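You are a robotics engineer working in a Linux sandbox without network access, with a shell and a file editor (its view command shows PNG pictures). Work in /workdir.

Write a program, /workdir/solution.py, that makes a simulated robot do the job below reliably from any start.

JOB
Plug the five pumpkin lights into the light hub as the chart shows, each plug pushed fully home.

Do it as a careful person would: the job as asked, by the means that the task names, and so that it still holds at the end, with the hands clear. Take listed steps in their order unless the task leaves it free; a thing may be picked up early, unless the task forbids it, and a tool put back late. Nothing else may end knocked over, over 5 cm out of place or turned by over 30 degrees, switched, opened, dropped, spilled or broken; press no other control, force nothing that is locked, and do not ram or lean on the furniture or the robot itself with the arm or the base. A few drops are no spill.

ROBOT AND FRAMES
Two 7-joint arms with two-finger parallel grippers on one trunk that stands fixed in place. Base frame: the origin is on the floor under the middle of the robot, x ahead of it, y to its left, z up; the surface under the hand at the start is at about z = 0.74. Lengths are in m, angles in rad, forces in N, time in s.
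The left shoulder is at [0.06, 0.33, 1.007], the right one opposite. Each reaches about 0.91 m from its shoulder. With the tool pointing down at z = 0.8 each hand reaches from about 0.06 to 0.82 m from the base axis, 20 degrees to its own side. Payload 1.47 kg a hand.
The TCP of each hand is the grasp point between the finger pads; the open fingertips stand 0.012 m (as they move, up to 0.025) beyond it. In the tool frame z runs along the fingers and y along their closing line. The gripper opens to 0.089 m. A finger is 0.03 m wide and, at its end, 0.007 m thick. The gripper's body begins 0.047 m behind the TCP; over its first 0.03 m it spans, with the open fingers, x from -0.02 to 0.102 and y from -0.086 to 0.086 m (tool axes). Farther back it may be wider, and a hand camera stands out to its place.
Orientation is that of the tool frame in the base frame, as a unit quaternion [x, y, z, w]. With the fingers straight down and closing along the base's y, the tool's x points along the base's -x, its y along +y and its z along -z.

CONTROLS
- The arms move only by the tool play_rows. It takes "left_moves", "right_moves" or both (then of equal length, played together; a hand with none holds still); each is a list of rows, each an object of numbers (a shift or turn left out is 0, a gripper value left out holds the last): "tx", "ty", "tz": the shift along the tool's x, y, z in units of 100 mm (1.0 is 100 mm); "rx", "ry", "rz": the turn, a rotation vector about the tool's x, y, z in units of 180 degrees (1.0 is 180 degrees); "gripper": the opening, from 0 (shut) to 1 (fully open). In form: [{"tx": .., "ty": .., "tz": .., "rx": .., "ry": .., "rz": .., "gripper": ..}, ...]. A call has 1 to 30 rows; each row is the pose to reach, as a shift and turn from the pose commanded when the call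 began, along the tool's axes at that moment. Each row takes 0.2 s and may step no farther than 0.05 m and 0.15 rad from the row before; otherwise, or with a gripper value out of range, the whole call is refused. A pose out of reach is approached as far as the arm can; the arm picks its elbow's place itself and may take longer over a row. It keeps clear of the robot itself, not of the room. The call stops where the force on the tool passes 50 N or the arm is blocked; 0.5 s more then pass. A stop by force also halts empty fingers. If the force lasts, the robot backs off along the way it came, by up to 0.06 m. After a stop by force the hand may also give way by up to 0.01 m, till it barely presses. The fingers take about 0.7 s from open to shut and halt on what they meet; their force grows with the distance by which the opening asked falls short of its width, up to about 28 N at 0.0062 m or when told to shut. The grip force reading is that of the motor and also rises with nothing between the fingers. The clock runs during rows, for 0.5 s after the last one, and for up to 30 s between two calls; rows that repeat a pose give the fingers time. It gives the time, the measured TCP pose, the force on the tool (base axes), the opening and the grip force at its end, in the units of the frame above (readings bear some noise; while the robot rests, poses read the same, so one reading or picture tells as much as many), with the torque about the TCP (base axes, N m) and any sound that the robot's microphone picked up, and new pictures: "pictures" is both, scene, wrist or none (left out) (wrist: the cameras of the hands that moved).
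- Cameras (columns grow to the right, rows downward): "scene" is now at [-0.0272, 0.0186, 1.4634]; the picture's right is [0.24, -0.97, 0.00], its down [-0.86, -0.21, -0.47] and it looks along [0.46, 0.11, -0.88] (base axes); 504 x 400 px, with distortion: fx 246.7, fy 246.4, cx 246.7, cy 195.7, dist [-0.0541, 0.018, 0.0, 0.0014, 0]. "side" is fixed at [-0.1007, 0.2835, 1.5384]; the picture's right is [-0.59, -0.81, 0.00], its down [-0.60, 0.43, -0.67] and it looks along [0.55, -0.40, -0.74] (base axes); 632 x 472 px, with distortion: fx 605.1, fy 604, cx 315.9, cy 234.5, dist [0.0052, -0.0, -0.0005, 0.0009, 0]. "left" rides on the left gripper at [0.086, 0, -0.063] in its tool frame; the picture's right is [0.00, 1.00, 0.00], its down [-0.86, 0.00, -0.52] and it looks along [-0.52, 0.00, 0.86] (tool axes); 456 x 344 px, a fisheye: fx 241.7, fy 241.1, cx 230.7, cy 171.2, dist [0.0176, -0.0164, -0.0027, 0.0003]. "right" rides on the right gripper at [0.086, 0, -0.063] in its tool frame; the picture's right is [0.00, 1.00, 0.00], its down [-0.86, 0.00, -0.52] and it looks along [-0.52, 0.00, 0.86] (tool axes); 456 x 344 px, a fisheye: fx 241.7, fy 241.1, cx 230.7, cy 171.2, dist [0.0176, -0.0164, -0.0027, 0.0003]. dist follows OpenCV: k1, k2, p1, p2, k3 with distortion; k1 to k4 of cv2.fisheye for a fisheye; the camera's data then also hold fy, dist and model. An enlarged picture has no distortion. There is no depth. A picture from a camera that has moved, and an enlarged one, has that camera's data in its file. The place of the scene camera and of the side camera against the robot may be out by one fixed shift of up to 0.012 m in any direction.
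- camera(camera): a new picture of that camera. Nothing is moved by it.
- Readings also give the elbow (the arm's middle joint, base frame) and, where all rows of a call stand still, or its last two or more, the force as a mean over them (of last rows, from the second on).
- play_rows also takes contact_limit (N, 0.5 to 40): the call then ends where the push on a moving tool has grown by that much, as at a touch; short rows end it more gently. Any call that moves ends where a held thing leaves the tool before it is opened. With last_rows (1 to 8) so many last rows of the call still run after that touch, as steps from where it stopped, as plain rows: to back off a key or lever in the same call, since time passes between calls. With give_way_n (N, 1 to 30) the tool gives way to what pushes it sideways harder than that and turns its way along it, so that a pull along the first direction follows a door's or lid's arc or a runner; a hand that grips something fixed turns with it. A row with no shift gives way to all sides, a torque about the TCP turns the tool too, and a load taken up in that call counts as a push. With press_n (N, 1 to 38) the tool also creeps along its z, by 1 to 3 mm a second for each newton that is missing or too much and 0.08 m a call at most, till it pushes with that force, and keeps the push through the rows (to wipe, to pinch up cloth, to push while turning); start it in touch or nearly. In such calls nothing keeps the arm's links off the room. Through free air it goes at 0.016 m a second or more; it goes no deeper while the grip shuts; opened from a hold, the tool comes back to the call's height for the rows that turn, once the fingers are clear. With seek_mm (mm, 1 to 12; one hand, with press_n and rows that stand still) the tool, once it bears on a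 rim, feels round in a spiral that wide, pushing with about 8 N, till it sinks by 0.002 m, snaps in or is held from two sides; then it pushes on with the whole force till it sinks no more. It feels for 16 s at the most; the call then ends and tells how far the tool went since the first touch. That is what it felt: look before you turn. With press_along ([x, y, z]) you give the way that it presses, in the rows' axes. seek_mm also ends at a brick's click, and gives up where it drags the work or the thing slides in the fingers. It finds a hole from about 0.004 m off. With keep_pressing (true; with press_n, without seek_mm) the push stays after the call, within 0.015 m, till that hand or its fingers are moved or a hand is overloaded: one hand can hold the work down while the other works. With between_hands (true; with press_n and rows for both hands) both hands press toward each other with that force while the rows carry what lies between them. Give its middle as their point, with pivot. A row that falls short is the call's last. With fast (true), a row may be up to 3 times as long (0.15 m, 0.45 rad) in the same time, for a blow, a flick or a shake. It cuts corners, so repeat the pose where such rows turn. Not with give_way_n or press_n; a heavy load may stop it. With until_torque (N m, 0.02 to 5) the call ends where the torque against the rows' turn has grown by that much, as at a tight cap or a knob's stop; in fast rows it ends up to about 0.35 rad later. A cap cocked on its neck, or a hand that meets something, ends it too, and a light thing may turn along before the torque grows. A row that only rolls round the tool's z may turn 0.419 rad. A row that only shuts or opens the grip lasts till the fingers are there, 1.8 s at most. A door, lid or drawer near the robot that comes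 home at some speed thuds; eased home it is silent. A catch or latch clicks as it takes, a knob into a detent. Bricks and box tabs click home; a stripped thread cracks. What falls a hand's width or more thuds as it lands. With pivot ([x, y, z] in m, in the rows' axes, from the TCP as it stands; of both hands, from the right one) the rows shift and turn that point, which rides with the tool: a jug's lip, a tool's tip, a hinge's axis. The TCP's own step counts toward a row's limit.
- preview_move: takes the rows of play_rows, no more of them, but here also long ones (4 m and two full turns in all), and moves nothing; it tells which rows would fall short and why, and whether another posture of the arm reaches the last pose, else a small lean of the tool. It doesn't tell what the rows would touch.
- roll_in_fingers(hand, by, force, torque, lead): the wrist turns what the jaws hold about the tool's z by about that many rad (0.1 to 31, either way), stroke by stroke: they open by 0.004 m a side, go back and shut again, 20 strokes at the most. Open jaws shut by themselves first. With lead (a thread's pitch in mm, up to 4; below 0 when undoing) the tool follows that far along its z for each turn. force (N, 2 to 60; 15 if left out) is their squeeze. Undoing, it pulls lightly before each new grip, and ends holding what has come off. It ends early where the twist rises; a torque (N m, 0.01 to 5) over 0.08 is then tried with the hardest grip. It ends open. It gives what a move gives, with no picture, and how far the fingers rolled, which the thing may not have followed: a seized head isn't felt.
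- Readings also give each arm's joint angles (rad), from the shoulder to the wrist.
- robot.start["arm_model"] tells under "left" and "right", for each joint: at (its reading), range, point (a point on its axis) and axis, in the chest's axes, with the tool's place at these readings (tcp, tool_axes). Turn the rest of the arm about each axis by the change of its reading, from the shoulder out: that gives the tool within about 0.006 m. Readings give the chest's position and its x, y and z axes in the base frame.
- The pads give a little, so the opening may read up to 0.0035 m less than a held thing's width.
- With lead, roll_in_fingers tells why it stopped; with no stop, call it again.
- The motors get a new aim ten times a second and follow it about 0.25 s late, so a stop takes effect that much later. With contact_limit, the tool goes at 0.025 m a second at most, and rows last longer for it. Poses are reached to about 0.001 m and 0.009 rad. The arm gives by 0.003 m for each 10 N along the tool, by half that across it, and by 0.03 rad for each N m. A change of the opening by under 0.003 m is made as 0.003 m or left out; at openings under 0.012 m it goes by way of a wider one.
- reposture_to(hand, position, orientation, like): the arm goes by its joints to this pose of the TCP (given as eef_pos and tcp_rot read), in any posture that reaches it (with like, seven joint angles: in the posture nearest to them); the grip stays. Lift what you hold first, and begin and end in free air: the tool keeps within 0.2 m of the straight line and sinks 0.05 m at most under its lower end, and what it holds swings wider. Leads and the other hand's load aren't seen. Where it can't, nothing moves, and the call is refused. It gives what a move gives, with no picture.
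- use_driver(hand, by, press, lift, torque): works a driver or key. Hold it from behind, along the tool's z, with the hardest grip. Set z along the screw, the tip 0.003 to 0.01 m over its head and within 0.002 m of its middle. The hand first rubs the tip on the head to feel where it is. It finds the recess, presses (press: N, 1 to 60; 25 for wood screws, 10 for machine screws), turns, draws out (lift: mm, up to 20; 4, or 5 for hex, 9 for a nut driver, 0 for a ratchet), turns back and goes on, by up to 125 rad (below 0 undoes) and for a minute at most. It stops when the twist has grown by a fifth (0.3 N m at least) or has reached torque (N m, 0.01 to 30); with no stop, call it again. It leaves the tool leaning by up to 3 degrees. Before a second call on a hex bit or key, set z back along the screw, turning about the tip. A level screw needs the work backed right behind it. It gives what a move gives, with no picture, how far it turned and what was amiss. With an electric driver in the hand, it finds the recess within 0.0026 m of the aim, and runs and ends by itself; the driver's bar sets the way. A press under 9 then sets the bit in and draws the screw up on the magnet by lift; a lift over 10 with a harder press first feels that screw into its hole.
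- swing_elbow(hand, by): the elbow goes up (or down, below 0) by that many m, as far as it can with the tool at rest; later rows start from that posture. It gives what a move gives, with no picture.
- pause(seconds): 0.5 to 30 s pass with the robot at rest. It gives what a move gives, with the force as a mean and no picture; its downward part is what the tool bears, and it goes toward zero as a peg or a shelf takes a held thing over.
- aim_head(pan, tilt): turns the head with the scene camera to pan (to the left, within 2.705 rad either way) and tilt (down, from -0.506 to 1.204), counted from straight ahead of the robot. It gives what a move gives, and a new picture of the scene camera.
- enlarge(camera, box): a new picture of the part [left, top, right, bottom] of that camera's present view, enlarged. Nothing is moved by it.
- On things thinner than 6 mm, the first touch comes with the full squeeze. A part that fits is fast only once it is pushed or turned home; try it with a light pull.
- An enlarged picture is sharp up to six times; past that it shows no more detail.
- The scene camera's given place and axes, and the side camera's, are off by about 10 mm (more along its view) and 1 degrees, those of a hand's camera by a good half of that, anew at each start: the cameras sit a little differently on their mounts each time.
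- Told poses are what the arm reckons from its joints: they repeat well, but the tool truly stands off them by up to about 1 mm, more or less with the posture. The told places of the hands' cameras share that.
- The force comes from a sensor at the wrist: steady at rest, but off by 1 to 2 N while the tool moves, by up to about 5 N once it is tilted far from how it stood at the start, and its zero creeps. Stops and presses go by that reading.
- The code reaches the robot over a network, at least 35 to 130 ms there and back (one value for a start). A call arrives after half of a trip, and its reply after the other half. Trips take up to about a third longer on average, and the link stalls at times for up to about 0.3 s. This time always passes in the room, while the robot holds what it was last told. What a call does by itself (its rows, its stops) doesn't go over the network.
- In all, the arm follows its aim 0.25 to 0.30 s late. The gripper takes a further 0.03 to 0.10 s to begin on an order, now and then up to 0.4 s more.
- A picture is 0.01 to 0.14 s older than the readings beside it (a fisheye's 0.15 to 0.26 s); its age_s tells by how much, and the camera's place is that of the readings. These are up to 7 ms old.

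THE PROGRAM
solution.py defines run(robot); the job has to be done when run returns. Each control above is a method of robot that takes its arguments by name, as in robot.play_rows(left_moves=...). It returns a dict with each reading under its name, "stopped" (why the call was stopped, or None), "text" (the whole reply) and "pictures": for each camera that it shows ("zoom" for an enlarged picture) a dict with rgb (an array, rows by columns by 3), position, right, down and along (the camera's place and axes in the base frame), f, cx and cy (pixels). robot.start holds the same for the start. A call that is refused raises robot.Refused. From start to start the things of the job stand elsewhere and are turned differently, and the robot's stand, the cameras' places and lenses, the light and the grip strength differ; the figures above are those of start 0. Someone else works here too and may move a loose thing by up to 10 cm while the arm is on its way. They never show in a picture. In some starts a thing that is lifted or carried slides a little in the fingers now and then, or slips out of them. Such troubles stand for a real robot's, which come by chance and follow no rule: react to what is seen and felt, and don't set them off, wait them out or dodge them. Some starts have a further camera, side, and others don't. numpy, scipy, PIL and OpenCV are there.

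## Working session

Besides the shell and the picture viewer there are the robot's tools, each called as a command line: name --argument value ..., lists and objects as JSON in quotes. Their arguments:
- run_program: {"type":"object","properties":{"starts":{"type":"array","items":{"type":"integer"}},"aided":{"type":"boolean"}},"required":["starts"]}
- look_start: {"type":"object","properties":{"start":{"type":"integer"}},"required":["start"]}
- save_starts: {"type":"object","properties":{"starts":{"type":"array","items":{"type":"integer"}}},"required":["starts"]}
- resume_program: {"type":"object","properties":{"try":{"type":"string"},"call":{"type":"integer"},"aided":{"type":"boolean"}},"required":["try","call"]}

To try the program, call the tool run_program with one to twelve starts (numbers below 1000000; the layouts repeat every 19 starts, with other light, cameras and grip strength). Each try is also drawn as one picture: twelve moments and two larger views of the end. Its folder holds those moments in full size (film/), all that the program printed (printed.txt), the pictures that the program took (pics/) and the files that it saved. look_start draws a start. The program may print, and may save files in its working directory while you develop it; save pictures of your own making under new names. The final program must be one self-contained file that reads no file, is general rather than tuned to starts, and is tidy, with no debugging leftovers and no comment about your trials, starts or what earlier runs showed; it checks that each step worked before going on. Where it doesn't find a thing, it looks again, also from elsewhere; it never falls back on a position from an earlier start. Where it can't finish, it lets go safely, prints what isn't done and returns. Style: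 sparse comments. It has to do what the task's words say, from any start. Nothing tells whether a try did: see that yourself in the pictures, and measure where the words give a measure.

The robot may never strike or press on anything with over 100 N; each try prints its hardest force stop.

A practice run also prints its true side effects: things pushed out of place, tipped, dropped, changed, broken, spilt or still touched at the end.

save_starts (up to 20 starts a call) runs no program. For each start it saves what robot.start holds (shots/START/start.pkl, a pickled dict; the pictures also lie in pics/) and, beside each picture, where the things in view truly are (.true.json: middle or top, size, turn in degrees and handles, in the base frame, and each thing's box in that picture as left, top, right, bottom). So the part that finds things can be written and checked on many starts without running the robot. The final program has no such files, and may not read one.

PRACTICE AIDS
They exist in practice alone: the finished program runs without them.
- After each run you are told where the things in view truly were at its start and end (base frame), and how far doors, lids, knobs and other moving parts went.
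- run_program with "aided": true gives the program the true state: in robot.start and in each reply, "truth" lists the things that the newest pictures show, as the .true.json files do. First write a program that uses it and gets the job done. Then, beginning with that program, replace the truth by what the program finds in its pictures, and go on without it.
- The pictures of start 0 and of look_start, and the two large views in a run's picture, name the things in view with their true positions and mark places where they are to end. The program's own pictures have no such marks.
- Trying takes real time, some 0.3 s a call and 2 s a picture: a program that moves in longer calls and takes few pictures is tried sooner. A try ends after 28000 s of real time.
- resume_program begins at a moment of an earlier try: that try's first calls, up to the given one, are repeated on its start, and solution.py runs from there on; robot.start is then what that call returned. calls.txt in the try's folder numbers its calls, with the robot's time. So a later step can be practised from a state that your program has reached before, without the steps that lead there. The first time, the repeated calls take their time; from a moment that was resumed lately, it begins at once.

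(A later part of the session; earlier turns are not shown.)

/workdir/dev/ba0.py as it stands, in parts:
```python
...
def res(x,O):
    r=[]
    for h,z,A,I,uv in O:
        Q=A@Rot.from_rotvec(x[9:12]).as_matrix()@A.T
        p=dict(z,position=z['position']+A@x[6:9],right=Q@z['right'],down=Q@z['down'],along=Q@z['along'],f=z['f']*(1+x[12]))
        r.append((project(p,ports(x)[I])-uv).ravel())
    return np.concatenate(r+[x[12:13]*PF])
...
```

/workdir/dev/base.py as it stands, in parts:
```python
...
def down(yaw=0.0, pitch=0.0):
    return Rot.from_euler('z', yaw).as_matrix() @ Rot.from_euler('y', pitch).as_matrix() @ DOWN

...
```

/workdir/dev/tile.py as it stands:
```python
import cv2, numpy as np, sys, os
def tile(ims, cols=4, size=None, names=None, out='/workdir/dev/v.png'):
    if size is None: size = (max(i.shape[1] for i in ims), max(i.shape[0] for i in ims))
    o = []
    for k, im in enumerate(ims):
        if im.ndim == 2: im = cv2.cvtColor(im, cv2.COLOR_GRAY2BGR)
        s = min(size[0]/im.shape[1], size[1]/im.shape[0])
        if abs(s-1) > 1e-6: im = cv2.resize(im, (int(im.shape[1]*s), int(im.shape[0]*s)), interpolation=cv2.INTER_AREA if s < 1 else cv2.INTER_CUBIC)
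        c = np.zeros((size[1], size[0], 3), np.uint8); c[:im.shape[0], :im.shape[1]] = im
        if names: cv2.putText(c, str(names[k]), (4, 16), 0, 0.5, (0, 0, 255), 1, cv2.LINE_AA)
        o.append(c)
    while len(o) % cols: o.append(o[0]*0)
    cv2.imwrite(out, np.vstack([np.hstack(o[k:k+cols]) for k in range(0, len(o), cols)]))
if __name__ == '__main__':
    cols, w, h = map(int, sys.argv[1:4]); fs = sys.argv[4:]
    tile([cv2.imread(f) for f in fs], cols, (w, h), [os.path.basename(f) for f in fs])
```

View /workdir/dev/v.png

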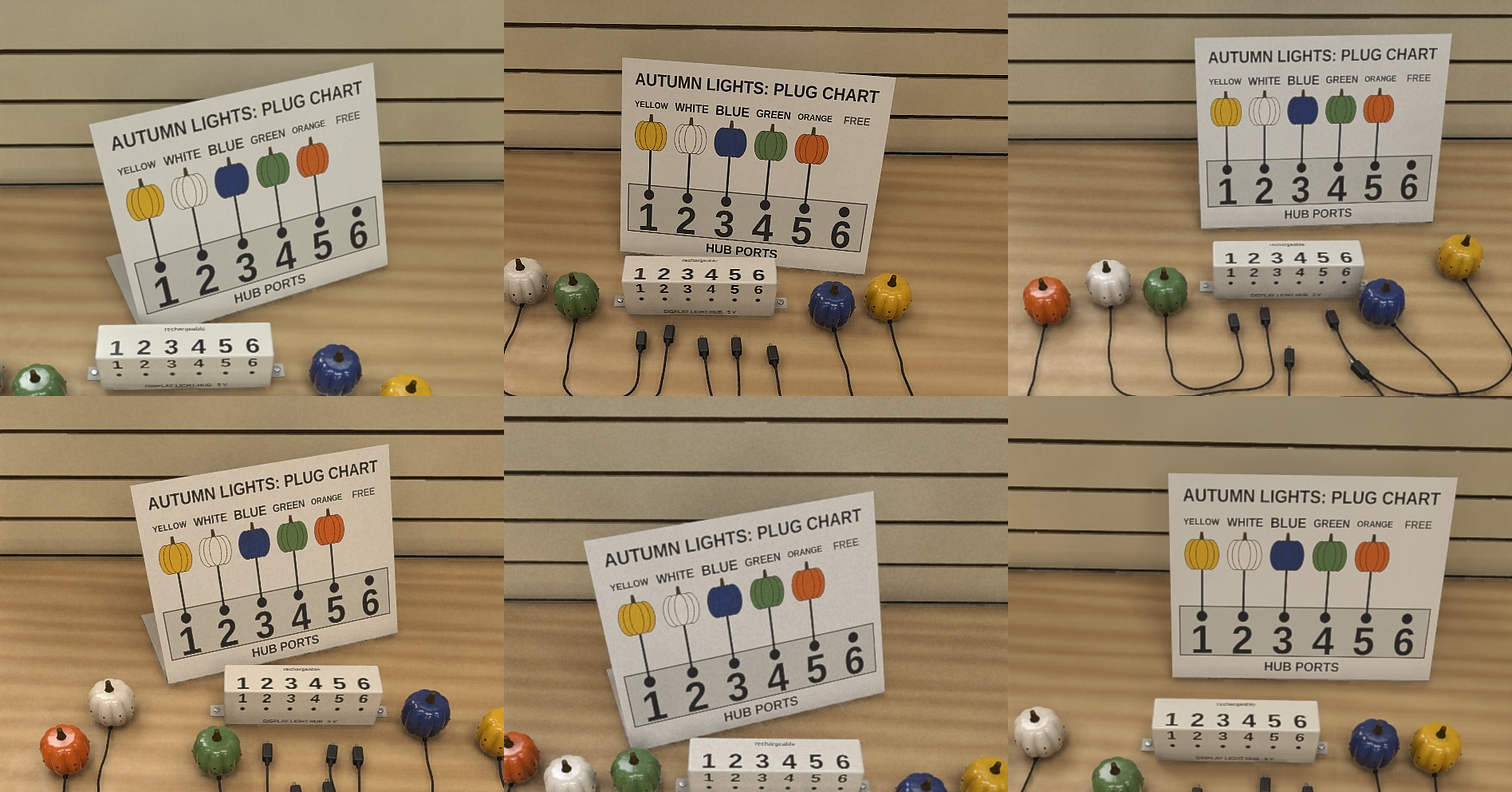

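```bash
cd /workdir; mkdir -p src; cat > src/a_head.py <<'EOF'
"""Plug the five pumpkin lights into the light hub as the chart shows."""
import itertools

import cv2
import numpy as np
from scipy import ndimage
from scipy.optimize import least_squares
from scipy.sparse import csr_matrix
from scipy.sparse.csgraph import dijkstra
from scipy.spatial import cKDTree
from scipy.spatial.transform import Rotation

# Sizes of the parts, in metres.
TABLE = 0.74
PORT_HEIGHT, PORT_PITCH = 0.038, 0.036
HUB_HALF, HUB_DEPTH, HUB_HEIGHT = 0.122, 0.06, 0.075
PLUG_HALF, PLUG_SIDE, PIN, RELIEF = 0.014, 0.0075, 0.0095, 0.0105
PUMPKIN_RADIUS = 0.0345
LEAD_LENGTH = {'orange': 0.72, 'white': 0.53, 'green': 0.37, 'blue': 0.41, 'yellow': 0.58}
COLOURS = tuple(LEAD_LENGTH)
UP = np.array([0.0, 0.0, 1.0])


class Trouble(Exception):
    """A step did not work."""


def heading(yaw):
    return np.array([np.cos(yaw), np.sin(yaw), 0.0])


def leftward(yaw):
    return np.array([-np.sin(yaw), np.cos(yaw), 0.0])


def wrap(angle):
    return (angle + np.pi) % (2 * np.pi) - np.pi


def at_height(point, z):
    return np.array([point[0], point[1], z])


def apart(a, b):
    return float(np.hypot(a[0] - b[0], a[1] - b[1]))


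def disc(radius):
    return cv2.getStructuringElement(cv2.MORPH_ELLIPSE, (2 * int(radius) + 1,) * 2)


def sample(image, pixels):
    return ndimage.map_coordinates(image, [pixels[..., 1], pixels[..., 0]], order=1, mode='nearest')


# ---------------------------------------------------------------- pictures

class View:
    """A picture and its camera. mount: the camera's error (shift, turn) in its own axes."""

    def __init__(self, picture, mount=np.zeros(6)):
        self.picture = picture
        self.rgb = picture['rgb']
        self.size = np.array(self.rgb.shape[1::-1])
        self.focal = np.array([picture['f'], picture.get('fy', picture['f'])])
        self.middle = np.array([picture['cx'], picture['cy']])
        told = np.array([picture['right'], picture['down'], picture['along']], float)
        self.origin = np.array(picture['position'], float) + mount[:3] @ told
        self.axes = Rotation.from_rotvec(mount[3:]).as_matrix().T @ told

    def project(self, points):
        local = (np.asarray(points, float) - self.origin) @ self.axes.T
        flat, depth = local[..., :2], local[..., 2:]
        k = self.picture.get('dist')
        if self.picture.get('model') == 'fisheye':
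            r = np.linalg.norm(flat, axis=-1, keepdims=True) + 1e-12
            t = np.arctan2(r, depth)
            flat = flat / r * t * (1 + k[0] * t**2 + k[1] * t**4 + k[2] * t**6 + k[3] * t**8)
        else:
            flat = flat / np.maximum(depth, 1e-3)
            if k is not None:
                r2 = (flat**2).sum(-1, keepdims=True)
                flat = flat * (1 + k[0] * r2 + k[1] * r2**2)
        return flat * self.focal + self.middle

    def on_level(self, pixels, z):
        """Where the rays of an enlarged picture meet the height z."""
        flat = (np.reshape(pixels, (-1, 2)) - self.middle) / self.focal
        rays = np.c_[flat, np.ones(len(flat))] @ self.axes
        return self.origin + rays * ((z - self.origin[2]) / np.minimum(rays[:, 2:], -1e-3))

    def sees(self, points, margin=2):
        pixels = self.project(points)
        return np.all((pixels > margin) & (pixels < self.size - 1 - margin), axis=-1)

    def scale(self, point):
        """Pixels per metre at that point."""
        return self.focal[0] / max((point - self.origin) @ self.axes[2], 0.02)

    def grey(self, blur=0.7):
        return cv2.GaussianBlur(self.rgb.astype(np.float32).mean(2), (0, 0), blur)


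class Plan:
    """Views laid flat on the height z and joined; +x is up, +y to the left."""

    def __init__(self, views, z, low, high, step=0.001):
        self.z, self.step, self.high = z, step, np.array(high[:2], float)
        self.eye = np.mean([view.origin for view in views], axis=0)
        rows, columns = np.ceil((self.high - low[:2]) / step).astype(int)
        self.shape = (rows, columns)
        self.points = self.place(np.stack(np.meshgrid(np.arange(columns), np.arange(rows)), -1))
        total, weight = np.zeros((rows, columns, 3), np.float32), np.zeros(self.shape, np.float32)
        for view in views:
            pixels = view.project(self.points).astype(np.float32)
            share = np.clip(np.minimum(pixels, view.size - 1 - pixels).min(-1), 0, 30).astype(np.float32)
            shrink = view.scale(self.points[rows // 2, columns // 2]) * step
            source = cv2.GaussianBlur(view.rgb, (0, 0), 0.35 * shrink) if shrink > 1.6 else view.rgb
            total += cv2.remap(source, pixels, None, cv2.INTER_LINEAR) * share[..., None]
            weight += share
        self.seen = weight > 0
        self.rgb = total / np.maximum(weight, 1e-6)[..., None]
        if self.seen.any():
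            self.rgb[~self.seen] = np.median(self.rgb[self.seen], axis=0)

    def place(self, pixels):
        flat = self.high - np.asarray(pixels, float)[..., ::-1] * self.step
        return np.concatenate([flat, np.full(flat.shape[:-1] + (1,), self.z)], -1)

    def pixel(self, points):
        """Where points at any height show."""
        ray = np.asarray(points, float) - self.eye
        flat = self.eye[:2] + ray[..., :2] * (self.z - self.eye[2]) / ray[..., 2:]
        return ((self.high - flat) / self.step)[..., ::-1]

    def outline(self, solids, grow=0.0):
        """Mask of the convex solids, each given by points."""
        mask = np.zeros(self.shape, np.uint8)
        for solid in solids:
            hull = cv2.convexHull(np.round(self.pixel(solid) * 16).astype(np.int32))
            cv2.fillConvexPoly(mask, hull, 1, shift=4)
        return cv2.dilate(mask, disc(grow / self.step)) > 0

    def darkness(self, width):
        """0 to 1: how much darker than their surroundings things narrower than width are."""
        bright = cv2.GaussianBlur(self.rgb.max(2), (0, 0), 0.6)
        around = cv2.morphologyEx(bright, cv2.MORPH_CLOSE, disc(width / 2 / self.step))
        return 1 - bright / np.maximum(around, 1)


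def colour_masks(rgb, white):
    balanced = (rgb / white).astype(np.float32)
    hue, saturation, value = cv2.split(cv2.cvtColor(balanced, cv2.COLOR_RGB2HSV))
    return {'orange': ((hue < 27) | (hue > 345)) & (saturation > 0.6) & (value > 0.25),
            'yellow': (hue > 35) & (hue < 62) & (saturation > 0.65) & (value > 0.3),
            'green': (hue > 70) & (hue < 170) & (saturation > 0.17) & (value > 0.2),
            'blue': (hue > 200) & (hue < 260) & (saturation > 0.35) & (value > 0.17),
            'white': (saturation < 0.2) & (value > 0.42)}


# ---------------------------------------------------------------- hub and chart

class Hub:
    """centre: between ports 3 and 4, on the front face. yaw: the way that a plug goes in."""

    def __init__(self, centre, yaw):
        self.centre, self.yaw = np.array(centre, float), float(yaw)
        self.inward, self.left = heading(yaw), leftward(yaw)
        self.ports = self.centre + np.outer((2.5 - np.arange(6)) * PORT_PITCH, self.left)
        self.table = self.centre[2] - PORT_HEIGHT

    def point(self, inward, left, height):
        return at_height(self.centre + inward * self.inward + left * self.left, self.table + height)

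    def local(self, points):
        return (np.asarray(points) - self.centre) @ np.array([self.inward, self.left]).T

    def solid(self):
        return np.array([self.point(x, y, z) for x in (0, HUB_DEPTH) for y in (-HUB_HALF, HUB_HALF)
                         for z in (0, HUB_HEIGHT)])

    def white(self, views):
        """The colour of the hub's top in these views."""
        top = np.array([self.point(x, y, HUB_HEIGHT) for x in np.linspace(0.02, 0.045, 5)
                        for y in np.linspace(-0.1, 0.1, 30)])
        found = [view.rgb[v, u] for view in views for u, v in view.project(top[view.sees(top)]).astype(int)]
        return np.percentile(found, 60, axis=0)


def port_dots(view, z):
    """Pixels of the dark round dots that have a port's size, were they at the height z."""
    scale = view.scale(view.on_level(view.size / 2, z)[0])
    grey = view.grey()
    dark = 1 - grey / np.maximum(cv2.morphologyEx(grey, cv2.MORPH_CLOSE, disc(max(4, scale * 0.006))), 1)
    count, labels, stats, _ = cv2.connectedComponentsWithStats((dark > 0.33).astype(np.uint8))
    dots = []
    for label in range(1, count):
        x, y, w, h, area = stats[label]
        if area < 6 or min(x, y) < 3 or x + w > view.size[0] - 3 or y + h > view.size[1] - 3:
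            continue
        window = np.s_[y - 3:y + h + 3, x - 3:x + w + 3]
        blob = labels[window] == label
        short, long = 2 * np.sqrt(np.linalg.eigvalsh(np.cov(np.nonzero(blob), bias=True) + np.eye(2) / 12))
        radius = long / view.scale(view.on_level([x + w / 2, y + h / 2], z)[0])
        if 0.0017 < radius < 0.0045 and long < 2.6 * short and area > 0.9 * np.pi * short * long:
            weight = np.clip(dark[window] - 0.12, 0, 0.4) * ndimage.binary_dilation(blob, iterations=2)
            v, u = ndimage.center_of_mass(weight)
            dots.append((u + x - 3, v + y - 3))
    return np.reshape(dots, (-1, 2))


def find_hub(views):
    """The row of six ports, or None."""
    z = TABLE + PORT_HEIGHT
    dots = np.vstack([view.on_level(port_dots(view, z), z) for view in views])
    if len(dots) < 6:
        return None
    tree, best, least = cKDTree(dots), None, 0.003
    for pair in tree.query_pairs(5.4 * PORT_PITCH):
        first, last = sorted(dots[list(pair)], key=lambda dot: -dot[1])
        span = first - last
        yaw = np.arctan2(-span[0], span[1])
        if np.linalg.norm(span) < 4.6 * PORT_PITCH or abs(yaw) > 0.8:
            continue
        miss = tree.query(np.linspace(first, last, 6))[0].max()
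        if miss < least:
            best, least = Hub((first + last) / 2, yaw), miss
    return best


def match_ports(view, hub, tolerance):
    """(port indices, their pixels) for the dots that lie where the hub's ports should."""
    dots = port_dots(view, hub.centre[2])
    if not len(dots):
        return np.zeros(0, int), dots
    gaps, nearest = cKDTree(view.on_level(dots, hub.centre[2])).query(hub.ports)
    return np.nonzero(gaps < tolerance)[0], dots[nearest[gaps < tolerance]]


def adjust(sightings, hub, spread, hub_free):
    """Fit a camera's mounting error, and the hub's place if hub_free, to sightings of the ports."""
    def unpack(x):
        return x[:6], Hub(hub.centre + x[6:9], hub.yaw + x[9]) if hub_free else hub

    def misses(x):
        mount, fitted = unpack(x)
        seen = [(View(picture, mount).project(fitted.ports[ports]) - pixels).ravel() / 0.4
                for picture, ports, pixels in sightings]
        return np.concatenate(seen + [mount / np.repeat(spread, 3), x[6:] / 0.05])

    fit = least_squares(misses, np.zeros(10), x_scale=1e-3, loss='soft_l1', f_scale=2.0)
    return *unpack(fit.x), 0.4 * float(np.sqrt(np.mean(fit.fun[:-10]**2)))


def read_chart(view, distance):
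    """{colour: port index}, by following the line from each of the chart's six dots; or None."""
    grey = view.grey(0.6)
    scale = view.focal[0] / distance
    dark = 1 - grey / np.maximum(cv2.morphologyEx(grey, cv2.MORPH_CLOSE, disc(scale * 0.016)), 1)
    depth = cv2.distanceTransform((dark > 0.4).astype(np.uint8), cv2.DIST_L2, 5)
    peaks = np.argwhere((depth == cv2.dilate(depth, disc(scale * 0.008))) & (depth > scale * 0.005))[:, ::-1]
    circle = np.array([heading(a)[:2] for a in np.linspace(0, 2 * np.pi, 24, endpoint=False)])
    dots = np.array([p for p in peaks if (sample(dark, p + circle * 1.7 * depth[p[1], p[0]]) < 0.3).mean() > 0.6], float)
    if len(dots) < 6:
        return None
    tree, rows = cKDTree(dots), []
    for first, last in itertools.permutations(dots, 2):
        span = last - first
        pitch = np.linalg.norm(span) / 5
        if span[0] > abs(span[1]) and 0.04 < pitch / scale < 0.09:
            gaps, nearest = tree.query(np.linspace(first, last, 6))
            if gaps.max() < 0.25 * pitch:
                rows.append((gaps.sum() / pitch, dots[nearest], pitch, span))
    for _, row, pitch, span in sorted(rows, key=lambda found: found[0]):
        upward = np.arctan2(-span[0], span[1])
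        paper = (row[1:] + row[:-1]) / 2 + heading(upward)[:2] * 0.8 * pitch
        masks = colour_masks(view.rgb, np.median([sample(view.rgb[..., c], paper) for c in range(3)], axis=1))
        ways = np.array([heading(upward + a)[:2] for a in np.linspace(-1.1, 1.1, 111)])
        ports = {}
        for port, dot in enumerate(row):
            line = sample(dark, dot + ways[:, None] * np.linspace(0.25, 0.9, 20)[:, None] * pitch)
            strength = np.percentile(line, 20, axis=1)
            if strength.max() > 0.3:
                beyond = dot + ways[strength.argmax()] * np.linspace(1.0, 2.4, 50)[:, None] * pitch
                share = {c: sample(masks[c].astype(np.float32), beyond).mean() for c in COLOURS if c != 'white'}
                colour = max(share, key=share.get)
                ports.setdefault(colour if share[colour] > 0.15 else 'white', []).append(port)
        if len(ports) == len(COLOURS) and all(len(found) == 1 for found in ports.values()):
            return {colour: found[0] for colour, found in ports.items()}
    return None
EOF
cat > dev/lib.py <<'EOF'
import sys, pickle, json, glob, time
sys.path.insert(0, '/workdir/dev')
from tile import tile
for _f in sorted(glob.glob('/workdir/src/[a-y]_*.py')):
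    exec(compile(open(_f).read(), _f, 'exec'))
def survey(i): return pickle.load(open(f'/workdir/data/s{i}.pkl', 'rb'))
def truth(i):
    T = {}
    for c in ('scene', 'left', 'right', 'side'):
        for t in json.load(open(f'/workdir/shots/{i}/pics/000_{c}.true.json'))['things']: T[t['name']] = t
    return T
def bgr(a): return np.ascontiguousarray(np.clip(a, 0, 255).astype(np.uint8)[:, :, ::-1])
EOF
cat > dev/t1.py <<'EOF'
from lib import *
for i in range(19):
    s=survey(i); V=[View(z) for z in s['zoom']]
    t=time.time(); hub=find_hub(V)
    ch=read_chart(View(s['chart']), np.linalg.norm(hub.point(0.2,0,0.1)-V[0].origin))
    print(i, hub.centre.round(3), round(np.degrees(hub.yaw),1), hub.white(V), ch, round(time.time()-t,2))
EOF
python3 dev/t1.py
```

```text
0 [0.536 0.048 0.778] 1.3 [218. 217. 203.] {'yellow': 0, 'white': 1, 'blue': 2, 'green': 3, 'orange': 4} 0.14
1 [ 0.634 -0.063  0.778] -0.6 [223. 219. 204.] {'yellow': 0, 'white': 1, 'blue': 2, 'green': 3, 'orange': 4} 0.74
2 [ 0.578 -0.069  0.778] 0.9 [200. 194. 180.] {'yellow': 0, 'white': 1, 'blue': 2, 'green': 3, 'orange': 4} 0.13
3 [0.649 0.104 0.778] 0.9 [234. 216. 199.] {'yellow': 0, 'white': 1, 'blue': 2, 'green': 3, 'orange': 4} 0.72
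4 [0.68  0.037 0.778] -0.9 [200. 185. 164.] {'yellow': 0, 'white': 1, 'blue': 2, 'green': 3, 'orange': 4} 0.87
5 [ 0.636 -0.028  0.778] 0.2 [244. 226. 204.] {'yellow': 0, 'white': 1, 'blue': 2, 'green': 3, 'orange': 4} 0.57
6 [ 0.605 -0.064  0.778] 0.0 [200. 187. 167.] {'yellow': 0, 'white': 1, 'blue': 2, 'green': 3, 'orange': 4} 0.12
7 [ 0.716 -0.094  0.778] 0.6 [208. 203. 193.] {'yellow': 0, 'white': 1, 'blue': 2, 'green': 3, 'orange': 4} 0.32
8 [ 0.666 -0.03   0.778] 0.6 [214. 196. 172.] {'yellow': 0, 'white': 1, 'blue': 2, 'green': 3, 'orange': 4} 8.1
9 [0.523 0.03  0.778] -1.6 [197. 184. 167.] {'yellow': 0, 'white': 1, 'blue': 2, 'green': 3, 'orange': 4} 0.12
10 [ 0.564 -0.11   0.778] -0.3 [211. 197. 171.] {'yellow': 0, 'white': 1, 'blue': 2, 'green': 3, 'orange': 4} 0.23
11 [ 0.652 -0.124  0.778] -0.5 [223. 207. 182.] {'yellow': 0, 'white': 1, 'blue': 2, 'green': 3, 'orange': 4} 0.65
12 [ 0.551 -0.121  0.778] 0.4 [235. 222. 202.] {'yellow': 0, 'white': 1, 'blue': 2, 'green': 3, 'orange': 4} 0.12
13 [ 0.599 -0.056  0.778] -1.4 [223. 205. 182.] {'yellow': 0, 'white': 1, 'blue': 2, 'green': 3, 'orange': 4} 0.12
14 [ 0.503 -0.069  0.778] -0.7 [212. 205. 195.] {'yellow': 0, 'white': 1, 'blue': 2, 'green': 3, 'orange': 4} 0.11
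15 [ 0.553 -0.068  0.778] 0.3 [230. 213. 191.] {'yellow': 0, 'white': 1, 'blue': 2, 'green': 3, 'orange': 4} 0.25
16 [ 0.624 -0.03   0.778] -1.2 [237. 224. 207.] {'yellow': 0, 'white': 1, 'blue': 2, 'green': 3, 'orange': 4} 5.22
17 [ 0.574 -0.101  0.778] -0.4 [194. 186. 172.] {'yellow': 0, 'white': 1, 'blue': 2, 'green': 3, 'orange': 4} 0.12
18 [ 0.577 -0.011  0.778] -1.3 [210.  200.  182.6] {'yellow': 0, 'white': 1, 'blue': 2, 'green': 3, 'orange': 4} 0.25
```

```bash
cd /workdir; python3 - <<'EOF'
s=open('src/a_head.py').read()
old=s[s.index("    peaks = np.argwhere((depth"):s.index("    if len(dots) < 6:\n        return None\n    tree, rows")]
new='''    tops = (depth == cv2.dilate(depth, disc(scale * 0.008))) & (depth > scale * 0.005)
    peaks = cv2.connectedComponentsWithStats(tops.astype(np.uint8))[3][1:]
    circle = np.array([heading(a)[:2] for a in np.linspace(0, 2 * np.pi, 24, endpoint=False)])
    rings = peaks[:, None] + circle * 1.8 * sample(depth, peaks)[:, None, None]
    dots = peaks[(sample(dark, rings) < 0.3).mean(1) > 0.64]
'''
open('src/a_head.py','w').write(s.replace(old,new))
EOF
cat > src/b_things.py <<'EOF'


# ---------------------------------------------------------------- pumpkins, plugs and leads

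def pumpkin_solid(centre, table):
    return np.array([at_height(centre, table + 0.029 + 0.029 * np.sin(b)) + heading(a) * PUMPKIN_RADIUS * np.cos(b)**0.7
                     for a in np.linspace(0, 2 * np.pi, 16, endpoint=False) for b in np.linspace(-1.4, 1.4, 7)]
                    + [at_height(centre, table + 0.074)])


def find_pumpkins(views, hub):
    """{colour: centre} of the pumpkins that show."""
    plan = Plan(views, hub.table + 0.029, hub.centre - [0.34, 0.58, 0], hub.centre + [0.2, 0.58, 0], 0.002)
    masks = colour_masks(plan.rgb, hub.white(views))
    free = plan.seen & ~plan.outline([hub.solid()], 0.003)
    reach = np.hypot(*np.mgrid[-30:31, -30:31]) * plan.step
    inner, ring = reach < 0.034, (reach > 0.046) & (reach < 0.058)
    found = {}
    for colour in COLOURS:
        mask = (masks[colour] & free).astype(np.uint8)
        mask = cv2.morphologyEx(mask, cv2.MORPH_CLOSE, disc(4)).astype(np.float32)
        score = cv2.filter2D(mask, -1, inner / inner.sum() - 1.2 * ring / ring.sum())
        v, u = np.unravel_index(score.argmax(), score.shape)
        if score[v, u] < 0.45:
            continue
        centre = plan.place([u, v])
        shape = plan.outline([pumpkin_solid(centre, hub.table)[:-1]]).astype(np.float32)
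        shape = cv2.getRectSubPix(shape, (71, 71), (float(u), float(v)))
        fit = cv2.filter2D(mask, -1, shape - 0.5 * cv2.dilate(shape, disc(3)) * (1 - shape))
        fit[score < 0.6 * score[v, u]] = 0
        v, u = np.nonzero(fit > 0.99 * fit.max())
        found[colour] = plan.place([u.mean(), v.mean()])
        free &= ~plan.outline([pumpkin_solid(found[colour], hub.table)])
    return found


class Plug:
    """centre: the middle of the body. yaw: where the pin points. pitch: how far it points down."""

    ROUND = np.array([(np.cos(a), np.sin(a)) for a in np.linspace(0, 2 * np.pi, 16, endpoint=False)])
    CORNER = 0.0022
    BALL = np.array([(np.sin(b), np.cos(b) * np.cos(a), np.cos(b) * np.sin(a))
                     for a in np.linspace(0, 2 * np.pi, 16, endpoint=False) for b in np.linspace(-1.57, 1.57, 9)])
    BODY = (np.array(list(itertools.product((-1, 1), repeat=3)))[:, None]
            * (np.array([PLUG_HALF, PLUG_SIDE, PLUG_SIDE]) - CORNER) + BALL * CORNER).reshape(-1, 3)
    TAIL = np.vstack([np.c_[np.full(16, -PLUG_HALF), ROUND * 0.0045],
                      np.c_[np.full(16, -PLUG_HALF - RELIEF), ROUND * 0.003]])

    def __init__(self, centre, yaw, pitch=0.0, roll=0.0):
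        self.centre, self.yaw, self.pitch, self.roll = np.array(centre, float), yaw, pitch, roll
        self.axes = Rotation.from_euler('ZYX', [yaw, pitch, roll]).as_matrix()

    def along(self, distance):
        return self.centre + self.axes[:, 0] * distance

    def solids(self):
        return [self.centre + part @ self.axes.T for part in (self.BODY, self.TAIL)]


def find_plugs(plan, hidden):
    """(score, plug) of what looks like a plug lying on the table, the likeliest first."""
    dark = np.where(hidden, 0, np.clip(plan.darkness(0.05) / 0.6, 0, 1)).astype(np.float32)
    bulk = cv2.GaussianBlur(cv2.erode(dark, disc(0.004 / plan.step)), (0, 0), 0.004 / plan.step)
    spots = np.argwhere((bulk == cv2.dilate(bulk, disc(0.008 / plan.step))) & (bulk > 0.3))
    half, slack = int(0.04 / plan.step), int(0.01 / plan.step)
    found = []
    for v, u in sorted(spots, key=lambda spot: -bulk[tuple(spot)])[:25]:
        patch = cv2.getRectSubPix(dark, (2 * (half + slack) + 1,) * 2, (float(u), float(v)))
        best = (-1, None)
        for yaw in np.radians(np.arange(-180, 180, 4)):
            body, tail = parts = np.zeros((2, 2 * half + 1, 2 * half + 1), np.uint8)
            for part, solid in zip(parts, Plug(plan.place([u, v]), yaw).solids()):
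                corners = np.round((plan.pixel(solid) - [u - half, v - half]) * 16).astype(np.int32)
                cv2.fillConvexPoly(part, cv2.convexHull(corners), 1, shift=4)
            shape = body | tail
            rim = cv2.dilate(shape, disc(0.004 / plan.step)) - shape
            kernel = (shape + 2.0 * (tail > body)) / (shape.sum() + 2.0 * (tail > body).sum()) - rim / rim.sum()
            _, score, _, (du, dv) = cv2.minMaxLoc(cv2.matchTemplate(patch, kernel.astype(np.float32), cv2.TM_CCORR))
            if score > best[0]:
                best = (score, Plug(plan.place([u + du - slack, v + dv - slack]), yaw))
        found.append(best)
    kept = []
    for score, plug in sorted(found, key=lambda entry: -entry[0]):
        if score > 0.45 and all(apart(plug.centre, other.centre) > 0.013 for _, other in kept):
            kept.append((score, plug))
    return kept


def spaced(points, gap):
    """Indices of points, the first ones preferred, that keep this gap from each other."""
    tree, taken, kept = cKDTree(points), np.zeros(len(points), bool), []
    for index, point in enumerate(points):
        if not taken[index]:
            kept.append(index)
            taken[tree.query_ball_point(point, gap)] = True
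    return kept


def trace_leads(plan, hidden, plugs, pumpkins):
    """{(plug index, colour): (strain, path)}: the smoothest dark line from each plug to each pumpkin."""
    dark = np.where(hidden, 0, np.clip(plan.darkness(0.02) / 0.45, 0, 1)).astype(np.float32)
    ridge = cv2.GaussianBlur(dark, (0, 0), 0.0015 / plan.step)
    pixels = np.argwhere(ridge > 0.4)
    pixels = pixels[np.argsort(-ridge[tuple(pixels.T)])][:, ::-1]
    covered = np.argwhere(hidden[::6, ::6])[:, ::-1] * 6
    nodes = plan.place(np.vstack([pixels[spaced(pixels, 0.003 / plan.step)], covered]))[:, :2]
    toll = np.where(hidden, 600, 4000 * np.clip(0.8 - dark, 0, 1)) + 20

    pairs = cKDTree(nodes).query_pairs(0.017, output_type='ndarray')
    pairs = pairs[np.linalg.norm(nodes[pairs[:, 0]] - nodes[pairs[:, 1]], axis=1) > 0.008]
    start, end = np.vstack([pairs, pairs[:, ::-1]]).T
    span = nodes[end] - nodes[start]
    length, way = np.linalg.norm(span, axis=1), np.arctan2(span[:, 1], span[:, 0])
    along = nodes[start, None] + span[:, None] * np.linspace(0.05, 0.95, 10)[:, None]
    fare = length * sample(toll, ((plan.high - along) / plan.step)[..., ::-1]).mean(1)

    count = len(start)
    links = (csr_matrix((np.ones(count), (np.arange(count), end)), (count, len(nodes)))
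             @ csr_matrix((np.ones(count), (start, np.arange(count))), (len(nodes), count))).tocoo()
    bend = wrap(way[links.col] - way[links.row])
    rows, columns, bend = (values[np.abs(bend) < 0.9] for values in (links.row, links.col, bend))
    rows, columns = [rows], [columns]
    costs = [2 * bend**2 / (length[rows[0]] + length[columns[0]]) + fare[columns[0]]]
    tails = [plan.place(plan.pixel(plug.along(-PLUG_HALF - RELIEF - 0.003)))[:2] for plug in plugs]
    for index, (plug, tail) in enumerate(zip(plugs, tails)):
        offset = (nodes[start] - tail) @ plug.axes[:2, :2]
        near = np.nonzero((offset[:, 0] < 0.001) & (offset[:, 0] > -0.012) & (np.abs(offset[:, 1]) < 0.006))[0]
        rows.append(np.full(len(near), count + index))
        columns.append(near)
        costs.append(wrap(way[near] - plug.yaw - np.pi)**2 / 0.015 + (offset[near, 1] / 0.001)**2 + fare[near])
    graph = csr_matrix((np.concatenate(costs), (np.concatenate(rows), np.concatenate(columns))),
                       (count + len(plugs),) * 2)
    strain, before = dijkstra(graph, indices=count + np.arange(len(plugs)), return_predecessors=True)

    leads = {}
    for colour, centre in pumpkins.items():
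        inward = centre[:2] - nodes[end]
        gap = np.linalg.norm(inward, axis=1)
        aim = wrap(np.arctan2(inward[:, 1], inward[:, 0]) - way)
        arrival = np.where(gap < PUMPKIN_RADIUS + 0.022, aim**2 / 0.005, np.inf)
        for index, tail in enumerate(tails):
            total = strain[index, :count] + arrival
            step = int(total.argmin())
            if np.isfinite(total[step]):
                cost, path = total[step], [centre[:2] - inward[step] / gap[step] * PUMPKIN_RADIUS, nodes[end[step]]]
                while step < count:
                    path.append(nodes[start[step]])
                    step = before[index, step]
                leads[index, colour] = (float(cost), np.array(path + [tail])[::-1])
    return leads


def path_length(path):
    return float(np.linalg.norm(np.diff(path, axis=0), axis=1).sum())
EOF
cat > dev/t2.py <<'EOF'
from lib import *
ims=[]
for i in (range(19) if len(sys.argv)<2 else map(int,sys.argv[1:])):
    s=survey(i); V=[View(z) for z in s['zoom']]; T=truth(i)
    t=time.time(); hub=find_hub(V); P=find_pumpkins(V,hub); t1=time.time()-t
    lo,hi=hub.centre-[0.42,0.56,0],hub.centre+[0.15,0.56,0]
    plan=Plan(V,hub.table+PLUG_SIDE,lo,hi)
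    sol=[pumpkin_solid(c,hub.table) for c in P.values()]
    hid=plan.outline(sol+[hub.solid()],0.002)|(hub.local(plan.points)[...,0]>0.09)
    F=find_plugs(plan,hid); t2=time.time()-t
    plugs=[p for _,p in F[:5]]
    tp={c:np.array(T[c+' pumpkin plug']['centre']) for c in COLOURS}
    off=np.mean([p.centre for p in plugs],0)-np.mean(list(tp.values()),0)
    names=[min(COLOURS,key=lambda c:apart(tp[c]+off,p.centre)) for p in plugs]
    plan=Plan(V,hub.table+0.003,lo,hi)
    L=trace_leads(plan,plan.outline(sol+[p.solids()[0] for p in plugs],0.001),plugs,P); t3=time.time()-t
    print(i,'sc',[round(f[0],2) for f in F],'perr',max(apart(tp[n]+off,p.centre) for n,p in zip(names,plugs)).__round__(4),'yaw',[int(np.degrees(p.yaw)-90-T[n+' pumpkin plug']['yaw']) for n,p in zip(names,plugs)],'pump',len(P),max(apart(np.array(T[c+' pumpkin light']['centre'])+off,P[c]) for c in P if c+' pumpkin light' in T).__round__(3),np.round([t1,t2,t3],1))
    res=[]
    for perm in itertools.permutations(range(5)):
        if all((k,c) in L for k,c in zip(perm,COLOURS)): res.append((sum(L[k,c][0] for k,c in zip(perm,COLOURS)),all(names[k]==c for k,c in zip(perm,COLOURS))))
    res.sort()
    print('   ',[(int(a),b) for a,b in res[:3]],' '.join(f"{c[:2]} {L[names.index(c),c][0]:.0f} {path_length(L[names.index(c),c][1]):.3f}" for c in COLOURS if (names.index(c),c) in L))
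EOF
python3 dev/t2.py
```

```text
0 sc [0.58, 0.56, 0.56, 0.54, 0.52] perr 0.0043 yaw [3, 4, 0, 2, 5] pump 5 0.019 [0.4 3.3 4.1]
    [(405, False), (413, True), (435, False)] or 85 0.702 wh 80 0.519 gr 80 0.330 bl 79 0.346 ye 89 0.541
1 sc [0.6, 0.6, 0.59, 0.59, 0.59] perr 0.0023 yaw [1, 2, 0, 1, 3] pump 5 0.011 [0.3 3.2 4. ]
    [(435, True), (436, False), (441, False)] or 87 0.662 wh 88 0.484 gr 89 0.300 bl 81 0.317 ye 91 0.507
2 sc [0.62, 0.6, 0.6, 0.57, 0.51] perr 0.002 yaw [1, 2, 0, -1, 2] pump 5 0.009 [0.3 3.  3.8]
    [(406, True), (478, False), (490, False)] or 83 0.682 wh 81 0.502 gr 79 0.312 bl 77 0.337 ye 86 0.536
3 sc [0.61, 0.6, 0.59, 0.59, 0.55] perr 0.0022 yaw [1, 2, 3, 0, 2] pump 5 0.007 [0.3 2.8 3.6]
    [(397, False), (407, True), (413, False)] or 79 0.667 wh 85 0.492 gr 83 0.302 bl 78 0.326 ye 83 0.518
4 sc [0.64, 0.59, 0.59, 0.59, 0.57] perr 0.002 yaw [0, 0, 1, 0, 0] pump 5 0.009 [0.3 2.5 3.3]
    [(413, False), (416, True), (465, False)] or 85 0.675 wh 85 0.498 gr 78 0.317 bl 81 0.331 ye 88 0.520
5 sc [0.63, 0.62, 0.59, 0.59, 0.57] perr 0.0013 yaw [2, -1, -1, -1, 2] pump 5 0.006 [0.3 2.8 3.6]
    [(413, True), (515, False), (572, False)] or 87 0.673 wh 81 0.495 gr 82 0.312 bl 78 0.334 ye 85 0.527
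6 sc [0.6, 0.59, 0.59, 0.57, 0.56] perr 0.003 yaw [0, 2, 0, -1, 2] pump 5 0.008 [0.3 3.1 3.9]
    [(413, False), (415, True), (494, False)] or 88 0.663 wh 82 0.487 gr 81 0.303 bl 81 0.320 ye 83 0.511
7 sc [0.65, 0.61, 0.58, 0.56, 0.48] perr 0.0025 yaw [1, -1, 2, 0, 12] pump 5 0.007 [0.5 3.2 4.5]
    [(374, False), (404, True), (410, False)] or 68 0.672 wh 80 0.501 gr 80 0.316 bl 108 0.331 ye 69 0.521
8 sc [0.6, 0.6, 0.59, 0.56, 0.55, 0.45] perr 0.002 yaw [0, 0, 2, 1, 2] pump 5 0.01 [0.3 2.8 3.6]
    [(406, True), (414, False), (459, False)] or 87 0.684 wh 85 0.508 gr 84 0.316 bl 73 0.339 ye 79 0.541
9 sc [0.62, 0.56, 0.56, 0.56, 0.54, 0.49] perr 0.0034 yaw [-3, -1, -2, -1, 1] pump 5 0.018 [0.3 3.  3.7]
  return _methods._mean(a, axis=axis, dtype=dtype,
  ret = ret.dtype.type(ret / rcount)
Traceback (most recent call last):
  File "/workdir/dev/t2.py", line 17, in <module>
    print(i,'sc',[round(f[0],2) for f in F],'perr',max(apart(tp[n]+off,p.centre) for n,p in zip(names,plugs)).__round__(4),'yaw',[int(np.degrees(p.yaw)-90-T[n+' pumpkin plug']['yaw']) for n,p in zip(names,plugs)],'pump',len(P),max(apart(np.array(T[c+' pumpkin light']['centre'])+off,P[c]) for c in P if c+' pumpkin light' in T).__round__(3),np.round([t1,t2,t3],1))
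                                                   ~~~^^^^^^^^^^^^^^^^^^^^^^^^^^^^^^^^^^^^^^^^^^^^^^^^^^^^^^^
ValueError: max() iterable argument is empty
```

```bash
cd /workdir; cat > dev/t3.py <<'EOF'
from lib import *
ims=[]
for i in (10,9,7):
    s=survey(i); V=[View(z) for z in s['zoom']]; hub=find_hub(V)
    lo,hi=hub.centre-[0.22,0.17,0],hub.centre+[0.0,0.14,0]
    plan=Plan(V,hub.table+PLUG_SIDE,lo,hi,0.0005)
    ims+=[bgr(plan.rgb),cv2.applyColorMap((plan.darkness(0.05)*255).astype(np.uint8),cv2.COLORMAP_TURBO)]
tile(ims[::2]+ims[1::2],3,(500,355))
EOF
python3 dev/t3.py
```

```text
(no output)
```

View /workdir/dev/v.png

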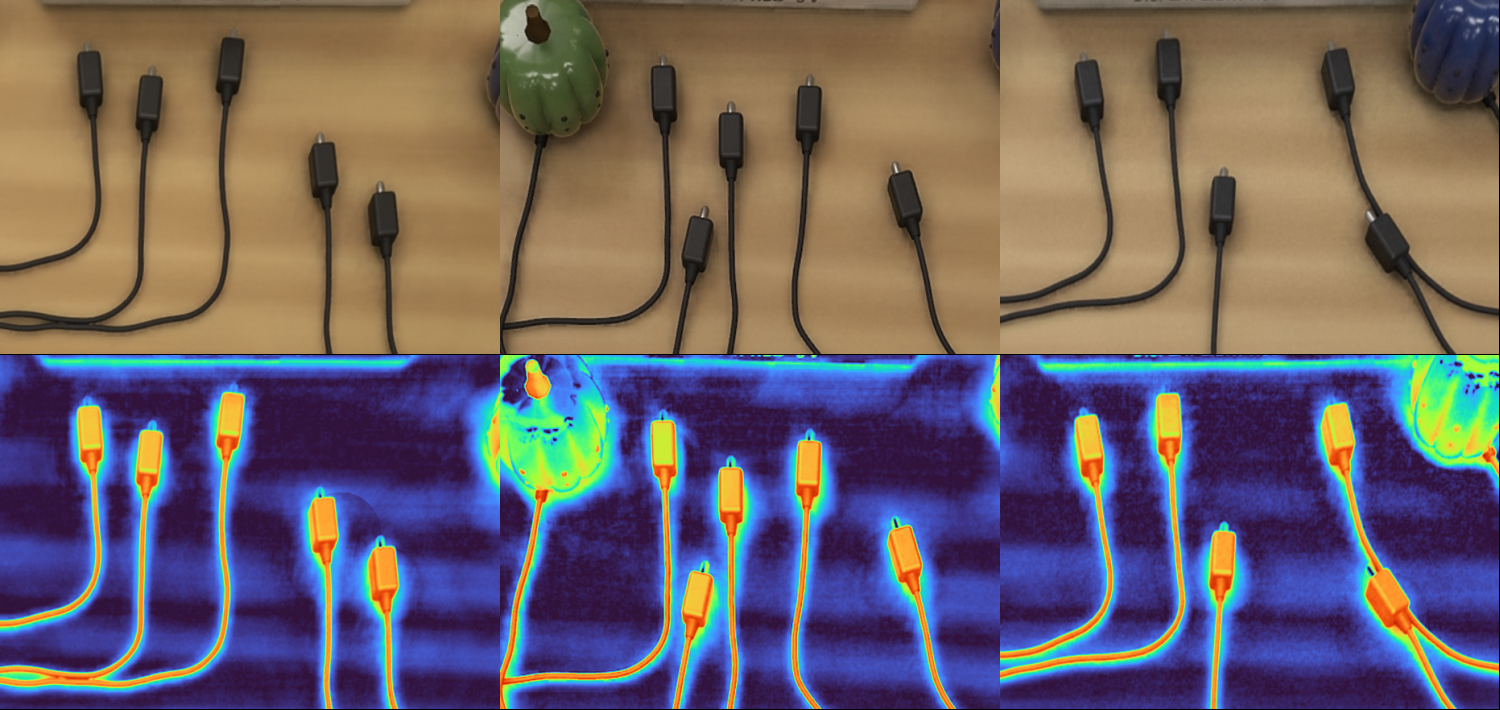

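```bash
cd /workdir; python3 - <<'EOF'
s=open('src/b_things.py').read()
s=s.replace("np.clip(plan.darkness(0.05) / 0.6, 0, 1)","np.clip((plan.darkness(0.05) - 0.33) / 0.22, 0, 1)")
s=s.replace("np.clip(plan.darkness(0.02) / 0.45, 0, 1)","np.clip((plan.darkness(0.025) - 0.22) / 0.26, 0, 1)")
s=s.replace("if score > 0.45 and all(apart","if score > 0.55 and all(apart")
s+='''

def pairings(leads, plugs, pumpkins):
    """(doubt, {colour: plug index}), the best first: smooth leads of the right lengths that seldom cross."""
    ranked = []
    for order in itertools.permutations(range(len(plugs)), len(pumpkins)):
        pairs = list(zip(order, pumpkins))
        if all(pair in leads for pair in pairs):
            wrong = np.array([path_length(leads[index, colour][1]) - LEAD_LENGTH[colour] for index, colour in pairs])
            ends = [sorted((plugs[index].centre[1], pumpkins[colour][1])) for index, colour in pairs]
            crossings = sum(a[0] < b[0] < a[1] < b[1] for a, b in itertools.permutations(ends, 2))
            doubt = (sum(leads[pair][0] for pair in pairs) / 4 + 6 * np.log1p((wrong / 0.014)**2).sum() + 4 * crossings)
            ranked.append((doubt, dict(zip(pumpkins, order))))
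    return sorted(ranked, key=lambda entry: entry[0])
'''
open('src/b_things.py','w').write(s)
s=open('src/a_head.py').read()
s=s.replace("{'orange': 0.72, 'white': 0.53, 'green': 0.37, 'blue': 0.41, 'yellow': 0.58}","{'orange': 0.675, 'white': 0.497, 'green': 0.312, 'blue': 0.331, 'yellow': 0.524}")
open('src/a_head.py','w').write(s)
s=open('dev/t2.py').read()
s=s[:s.index("    res=[]")]+'''    res=[(a,all(names[k]==c for c,k in m.items())) for a,m in pairings(L,plugs,P)]
    print('   ',[(int(a),b) for a,b in res[:3]],' '.join(f"{c[:2]} {L[names.index(c),c][0]:.0f} {path_length(L[names.index(c),c][1]):.3f}" for c in COLOURS if (names.index(c),c) in L))
'''
s=s.replace(",np.round([t1,t2,t3],1))",")")
open('dev/t2.py','w').write(s)
EOF
python3 dev/t2.py
```

```text
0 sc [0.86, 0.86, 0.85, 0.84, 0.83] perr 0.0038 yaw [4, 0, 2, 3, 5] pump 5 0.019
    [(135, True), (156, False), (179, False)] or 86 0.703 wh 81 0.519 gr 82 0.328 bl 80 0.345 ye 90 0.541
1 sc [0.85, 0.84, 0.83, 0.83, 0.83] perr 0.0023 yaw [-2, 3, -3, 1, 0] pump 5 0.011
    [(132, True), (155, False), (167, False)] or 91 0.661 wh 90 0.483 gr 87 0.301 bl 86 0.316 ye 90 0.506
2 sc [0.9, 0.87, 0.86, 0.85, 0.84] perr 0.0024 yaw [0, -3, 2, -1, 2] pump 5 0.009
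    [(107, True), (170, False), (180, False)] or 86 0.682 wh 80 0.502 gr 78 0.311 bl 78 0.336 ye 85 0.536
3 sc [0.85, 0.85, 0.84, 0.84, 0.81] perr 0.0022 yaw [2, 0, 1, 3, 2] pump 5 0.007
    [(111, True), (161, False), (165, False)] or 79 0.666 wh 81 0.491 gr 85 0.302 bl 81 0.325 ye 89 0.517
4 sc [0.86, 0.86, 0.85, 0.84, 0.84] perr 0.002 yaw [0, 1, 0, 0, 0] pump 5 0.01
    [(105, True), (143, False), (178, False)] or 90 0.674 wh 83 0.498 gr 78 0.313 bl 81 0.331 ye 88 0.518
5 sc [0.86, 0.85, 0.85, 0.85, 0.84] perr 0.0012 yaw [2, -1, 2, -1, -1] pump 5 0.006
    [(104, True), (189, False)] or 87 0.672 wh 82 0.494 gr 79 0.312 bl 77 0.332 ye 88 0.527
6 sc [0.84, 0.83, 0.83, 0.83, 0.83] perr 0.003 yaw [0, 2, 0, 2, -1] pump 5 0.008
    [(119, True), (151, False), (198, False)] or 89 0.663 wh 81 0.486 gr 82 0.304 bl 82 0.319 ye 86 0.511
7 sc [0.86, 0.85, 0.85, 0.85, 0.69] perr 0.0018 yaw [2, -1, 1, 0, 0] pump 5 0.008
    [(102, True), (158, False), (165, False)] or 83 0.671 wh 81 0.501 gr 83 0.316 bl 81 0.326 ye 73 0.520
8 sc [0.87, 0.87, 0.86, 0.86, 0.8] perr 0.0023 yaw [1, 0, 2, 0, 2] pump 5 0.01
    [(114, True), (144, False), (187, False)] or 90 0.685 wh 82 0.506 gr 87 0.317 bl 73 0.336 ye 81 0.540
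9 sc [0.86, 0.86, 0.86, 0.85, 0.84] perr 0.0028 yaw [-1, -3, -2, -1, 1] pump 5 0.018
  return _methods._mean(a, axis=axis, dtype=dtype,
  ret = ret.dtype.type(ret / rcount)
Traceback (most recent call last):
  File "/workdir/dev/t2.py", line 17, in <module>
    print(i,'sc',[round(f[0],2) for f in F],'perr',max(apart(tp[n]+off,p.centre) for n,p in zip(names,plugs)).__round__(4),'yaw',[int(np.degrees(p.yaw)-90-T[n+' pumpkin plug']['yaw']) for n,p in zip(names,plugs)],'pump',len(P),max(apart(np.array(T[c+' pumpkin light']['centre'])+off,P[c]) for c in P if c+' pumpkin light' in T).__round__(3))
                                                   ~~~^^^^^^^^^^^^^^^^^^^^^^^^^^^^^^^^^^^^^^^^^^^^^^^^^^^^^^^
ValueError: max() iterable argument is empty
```

```bash
cd /workdir; python3 - <<'EOF'
s=open('src/b_things.py').read()
old=s[s.index("    bulk = cv2.GaussianBlur(cv2.erode"):s.index("        patch = cv2.getRectSubPix(dark")]
new='''    core = cv2.erode(dark, disc(0.004 / plan.step))
    bulk = cv2.GaussianBlur(core, (0, 0), 0.004 / plan.step) - cv2.GaussianBlur(dark, (0, 0), 0.016 / plan.step)
    spots = np.argwhere((bulk == cv2.dilate(bulk, disc(0.006 / plan.step))) & (bulk > 0.1))
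    half, slack = int(0.04 / plan.step), int(0.01 / plan.step)
    found = []
    for v, u in sorted(spots, key=lambda spot: -bulk[tuple(spot)])[:16]:
'''
open('src/b_things.py','w').write(s.replace(old,new))
EOF
python3 dev/t2.py 7 10 11 12 13 14 15 16 17 18
```

```text
7 sc [0.86, 0.85, 0.85, 0.85, 0.69] perr 0.0023 yaw [2, -1, 1, 0, 0] pump 5 0.007
    [(101, True), (156, False), (164, False)] or 83 0.671 wh 81 0.501 gr 83 0.316 bl 81 0.327 ye 68 0.520
10 sc [0.85, 0.85, 0.85, 0.85, 0.84] perr 0.0016 yaw [0, -2, -2, 2, 2] pump 5 0.005
    [(110, True), (152, False), (152, False)] or 86 0.669 wh 80 0.491 gr 83 0.307 bl 81 0.325 ye 89 0.516
11 sc [0.86, 0.86, 0.85, 0.85, 0.7] perr 0.0022 yaw [-1, -5, -2, -1, -2] pump 5 0.007
    [(123, True), (166, False), (198, False)] or 71 0.648 wh 84 0.493 gr 82 0.309 bl 82 0.329 ye 117 0.522
12 sc [0.86, 0.85, 0.84, 0.84, 0.84] perr 0.001 yaw [0, -2, 1, -2, -3] pump 5 0.008
    [(106, True), (180, False), (183, False)] or 92 0.677 wh 81 0.497 gr 81 0.312 bl 82 0.333 ye 87 0.527
13 sc [0.85, 0.84, 0.84, 0.84, 0.83] perr 0.0024 yaw [-1, 1, -4, -4, -1] pump 5 0.011
    [(112, True), (181, False)] or 88 0.669 wh 82 0.492 gr 83 0.307 bl 79 0.322 ye 89 0.513
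14 sc [0.86, 0.85, 0.85, 0.84, 0.83, 0.67] perr 0.0014 yaw [-2, -3, -1, 0, 0] pump 5 0.007
    [(104, True), (141, False), (164, False)] or 84 0.678 wh 83 0.497 gr 83 0.312 bl 80 0.329 ye 86 0.527
15 sc [0.88, 0.88, 0.88, 0.82] perr 0.014 yaw [0, 0, -1, -2] pump 5 0.019Traceback (most recent call last):
  File "/workdir/dev/t2.py", line 19, in <module>
    print('   ',[(int(a),b) for a,b in res[:3]],' '.join(f"{c[:2]} {L[names.index(c),c][0]:.0f} {path_length(L[names.index(c),c][1]):.3f}" for c in COLOURS if (names.index(c),c) in L))
                                                ~~~~~~~~^^^^^^^^^^^^^^^^^^^^^^^^^^^^^^^^^^^^^^^^^^^^^^^^^^^^^^^^^^^^^^^^^^^^^^^^^^^^^^^^^^^^^^^^^^^^^^^^^^^^^^^^^^^^^^^^^^^^^^^^^^^^^^^
  File "/workdir/dev/t2.py", line 19, in <genexpr>
    print('   ',[(int(a),b) for a,b in res[:3]],' '.join(f"{c[:2]} {L[names.index(c),c][0]:.0f} {path_length(L[names.index(c),c][1]):.3f}" for c in COLOURS if (names.index(c),c) in L))
                                                                                                                                                                ~~~~~~~~~~~^^^
ValueError: 'white' is not in list
```

```bash
cd /workdir; cat > dev/t3.py <<'EOF'
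from lib import *
ims=[]
for i in map(int,sys.argv[1:]):
    s=survey(i); V=[View(z) for z in s['zoom']]; hub=find_hub(V); P=find_pumpkins(V,hub)
    lo,hi=hub.centre-[0.42,0.56,0],hub.centre+[0.15,0.56,0]
    plan=Plan(V,hub.table+PLUG_SIDE,lo,hi)
    sol=[pumpkin_solid(c,hub.table) for c in P.values()]
    hid=plan.outline(sol+[hub.solid()],0.002)|(hub.local(plan.points)[...,0]>0.09)
    F=find_plugs(plan,hid)
    im=bgr(plan.rgb); dark=np.clip((plan.darkness(0.05) - 0.33) / 0.22, 0, 1); im[...,2]=np.maximum(im[...,2],dark*200)
    cv2.drawContours(im,cv2.findContours(hid.astype(np.uint8),1,1)[0],-1,(255,0,0),1)
    for sc,p in F: cv2.arrowedLine(im,tuple(plan.pixel(p.centre).astype(int)),tuple(plan.pixel(p.along(0.03)).astype(int)),(0,255,0),2)
    ims.append(im)
tile(ims,2,(900,460))
EOF
python3 dev/t3.py 14 15
```

```text
(no output)
```

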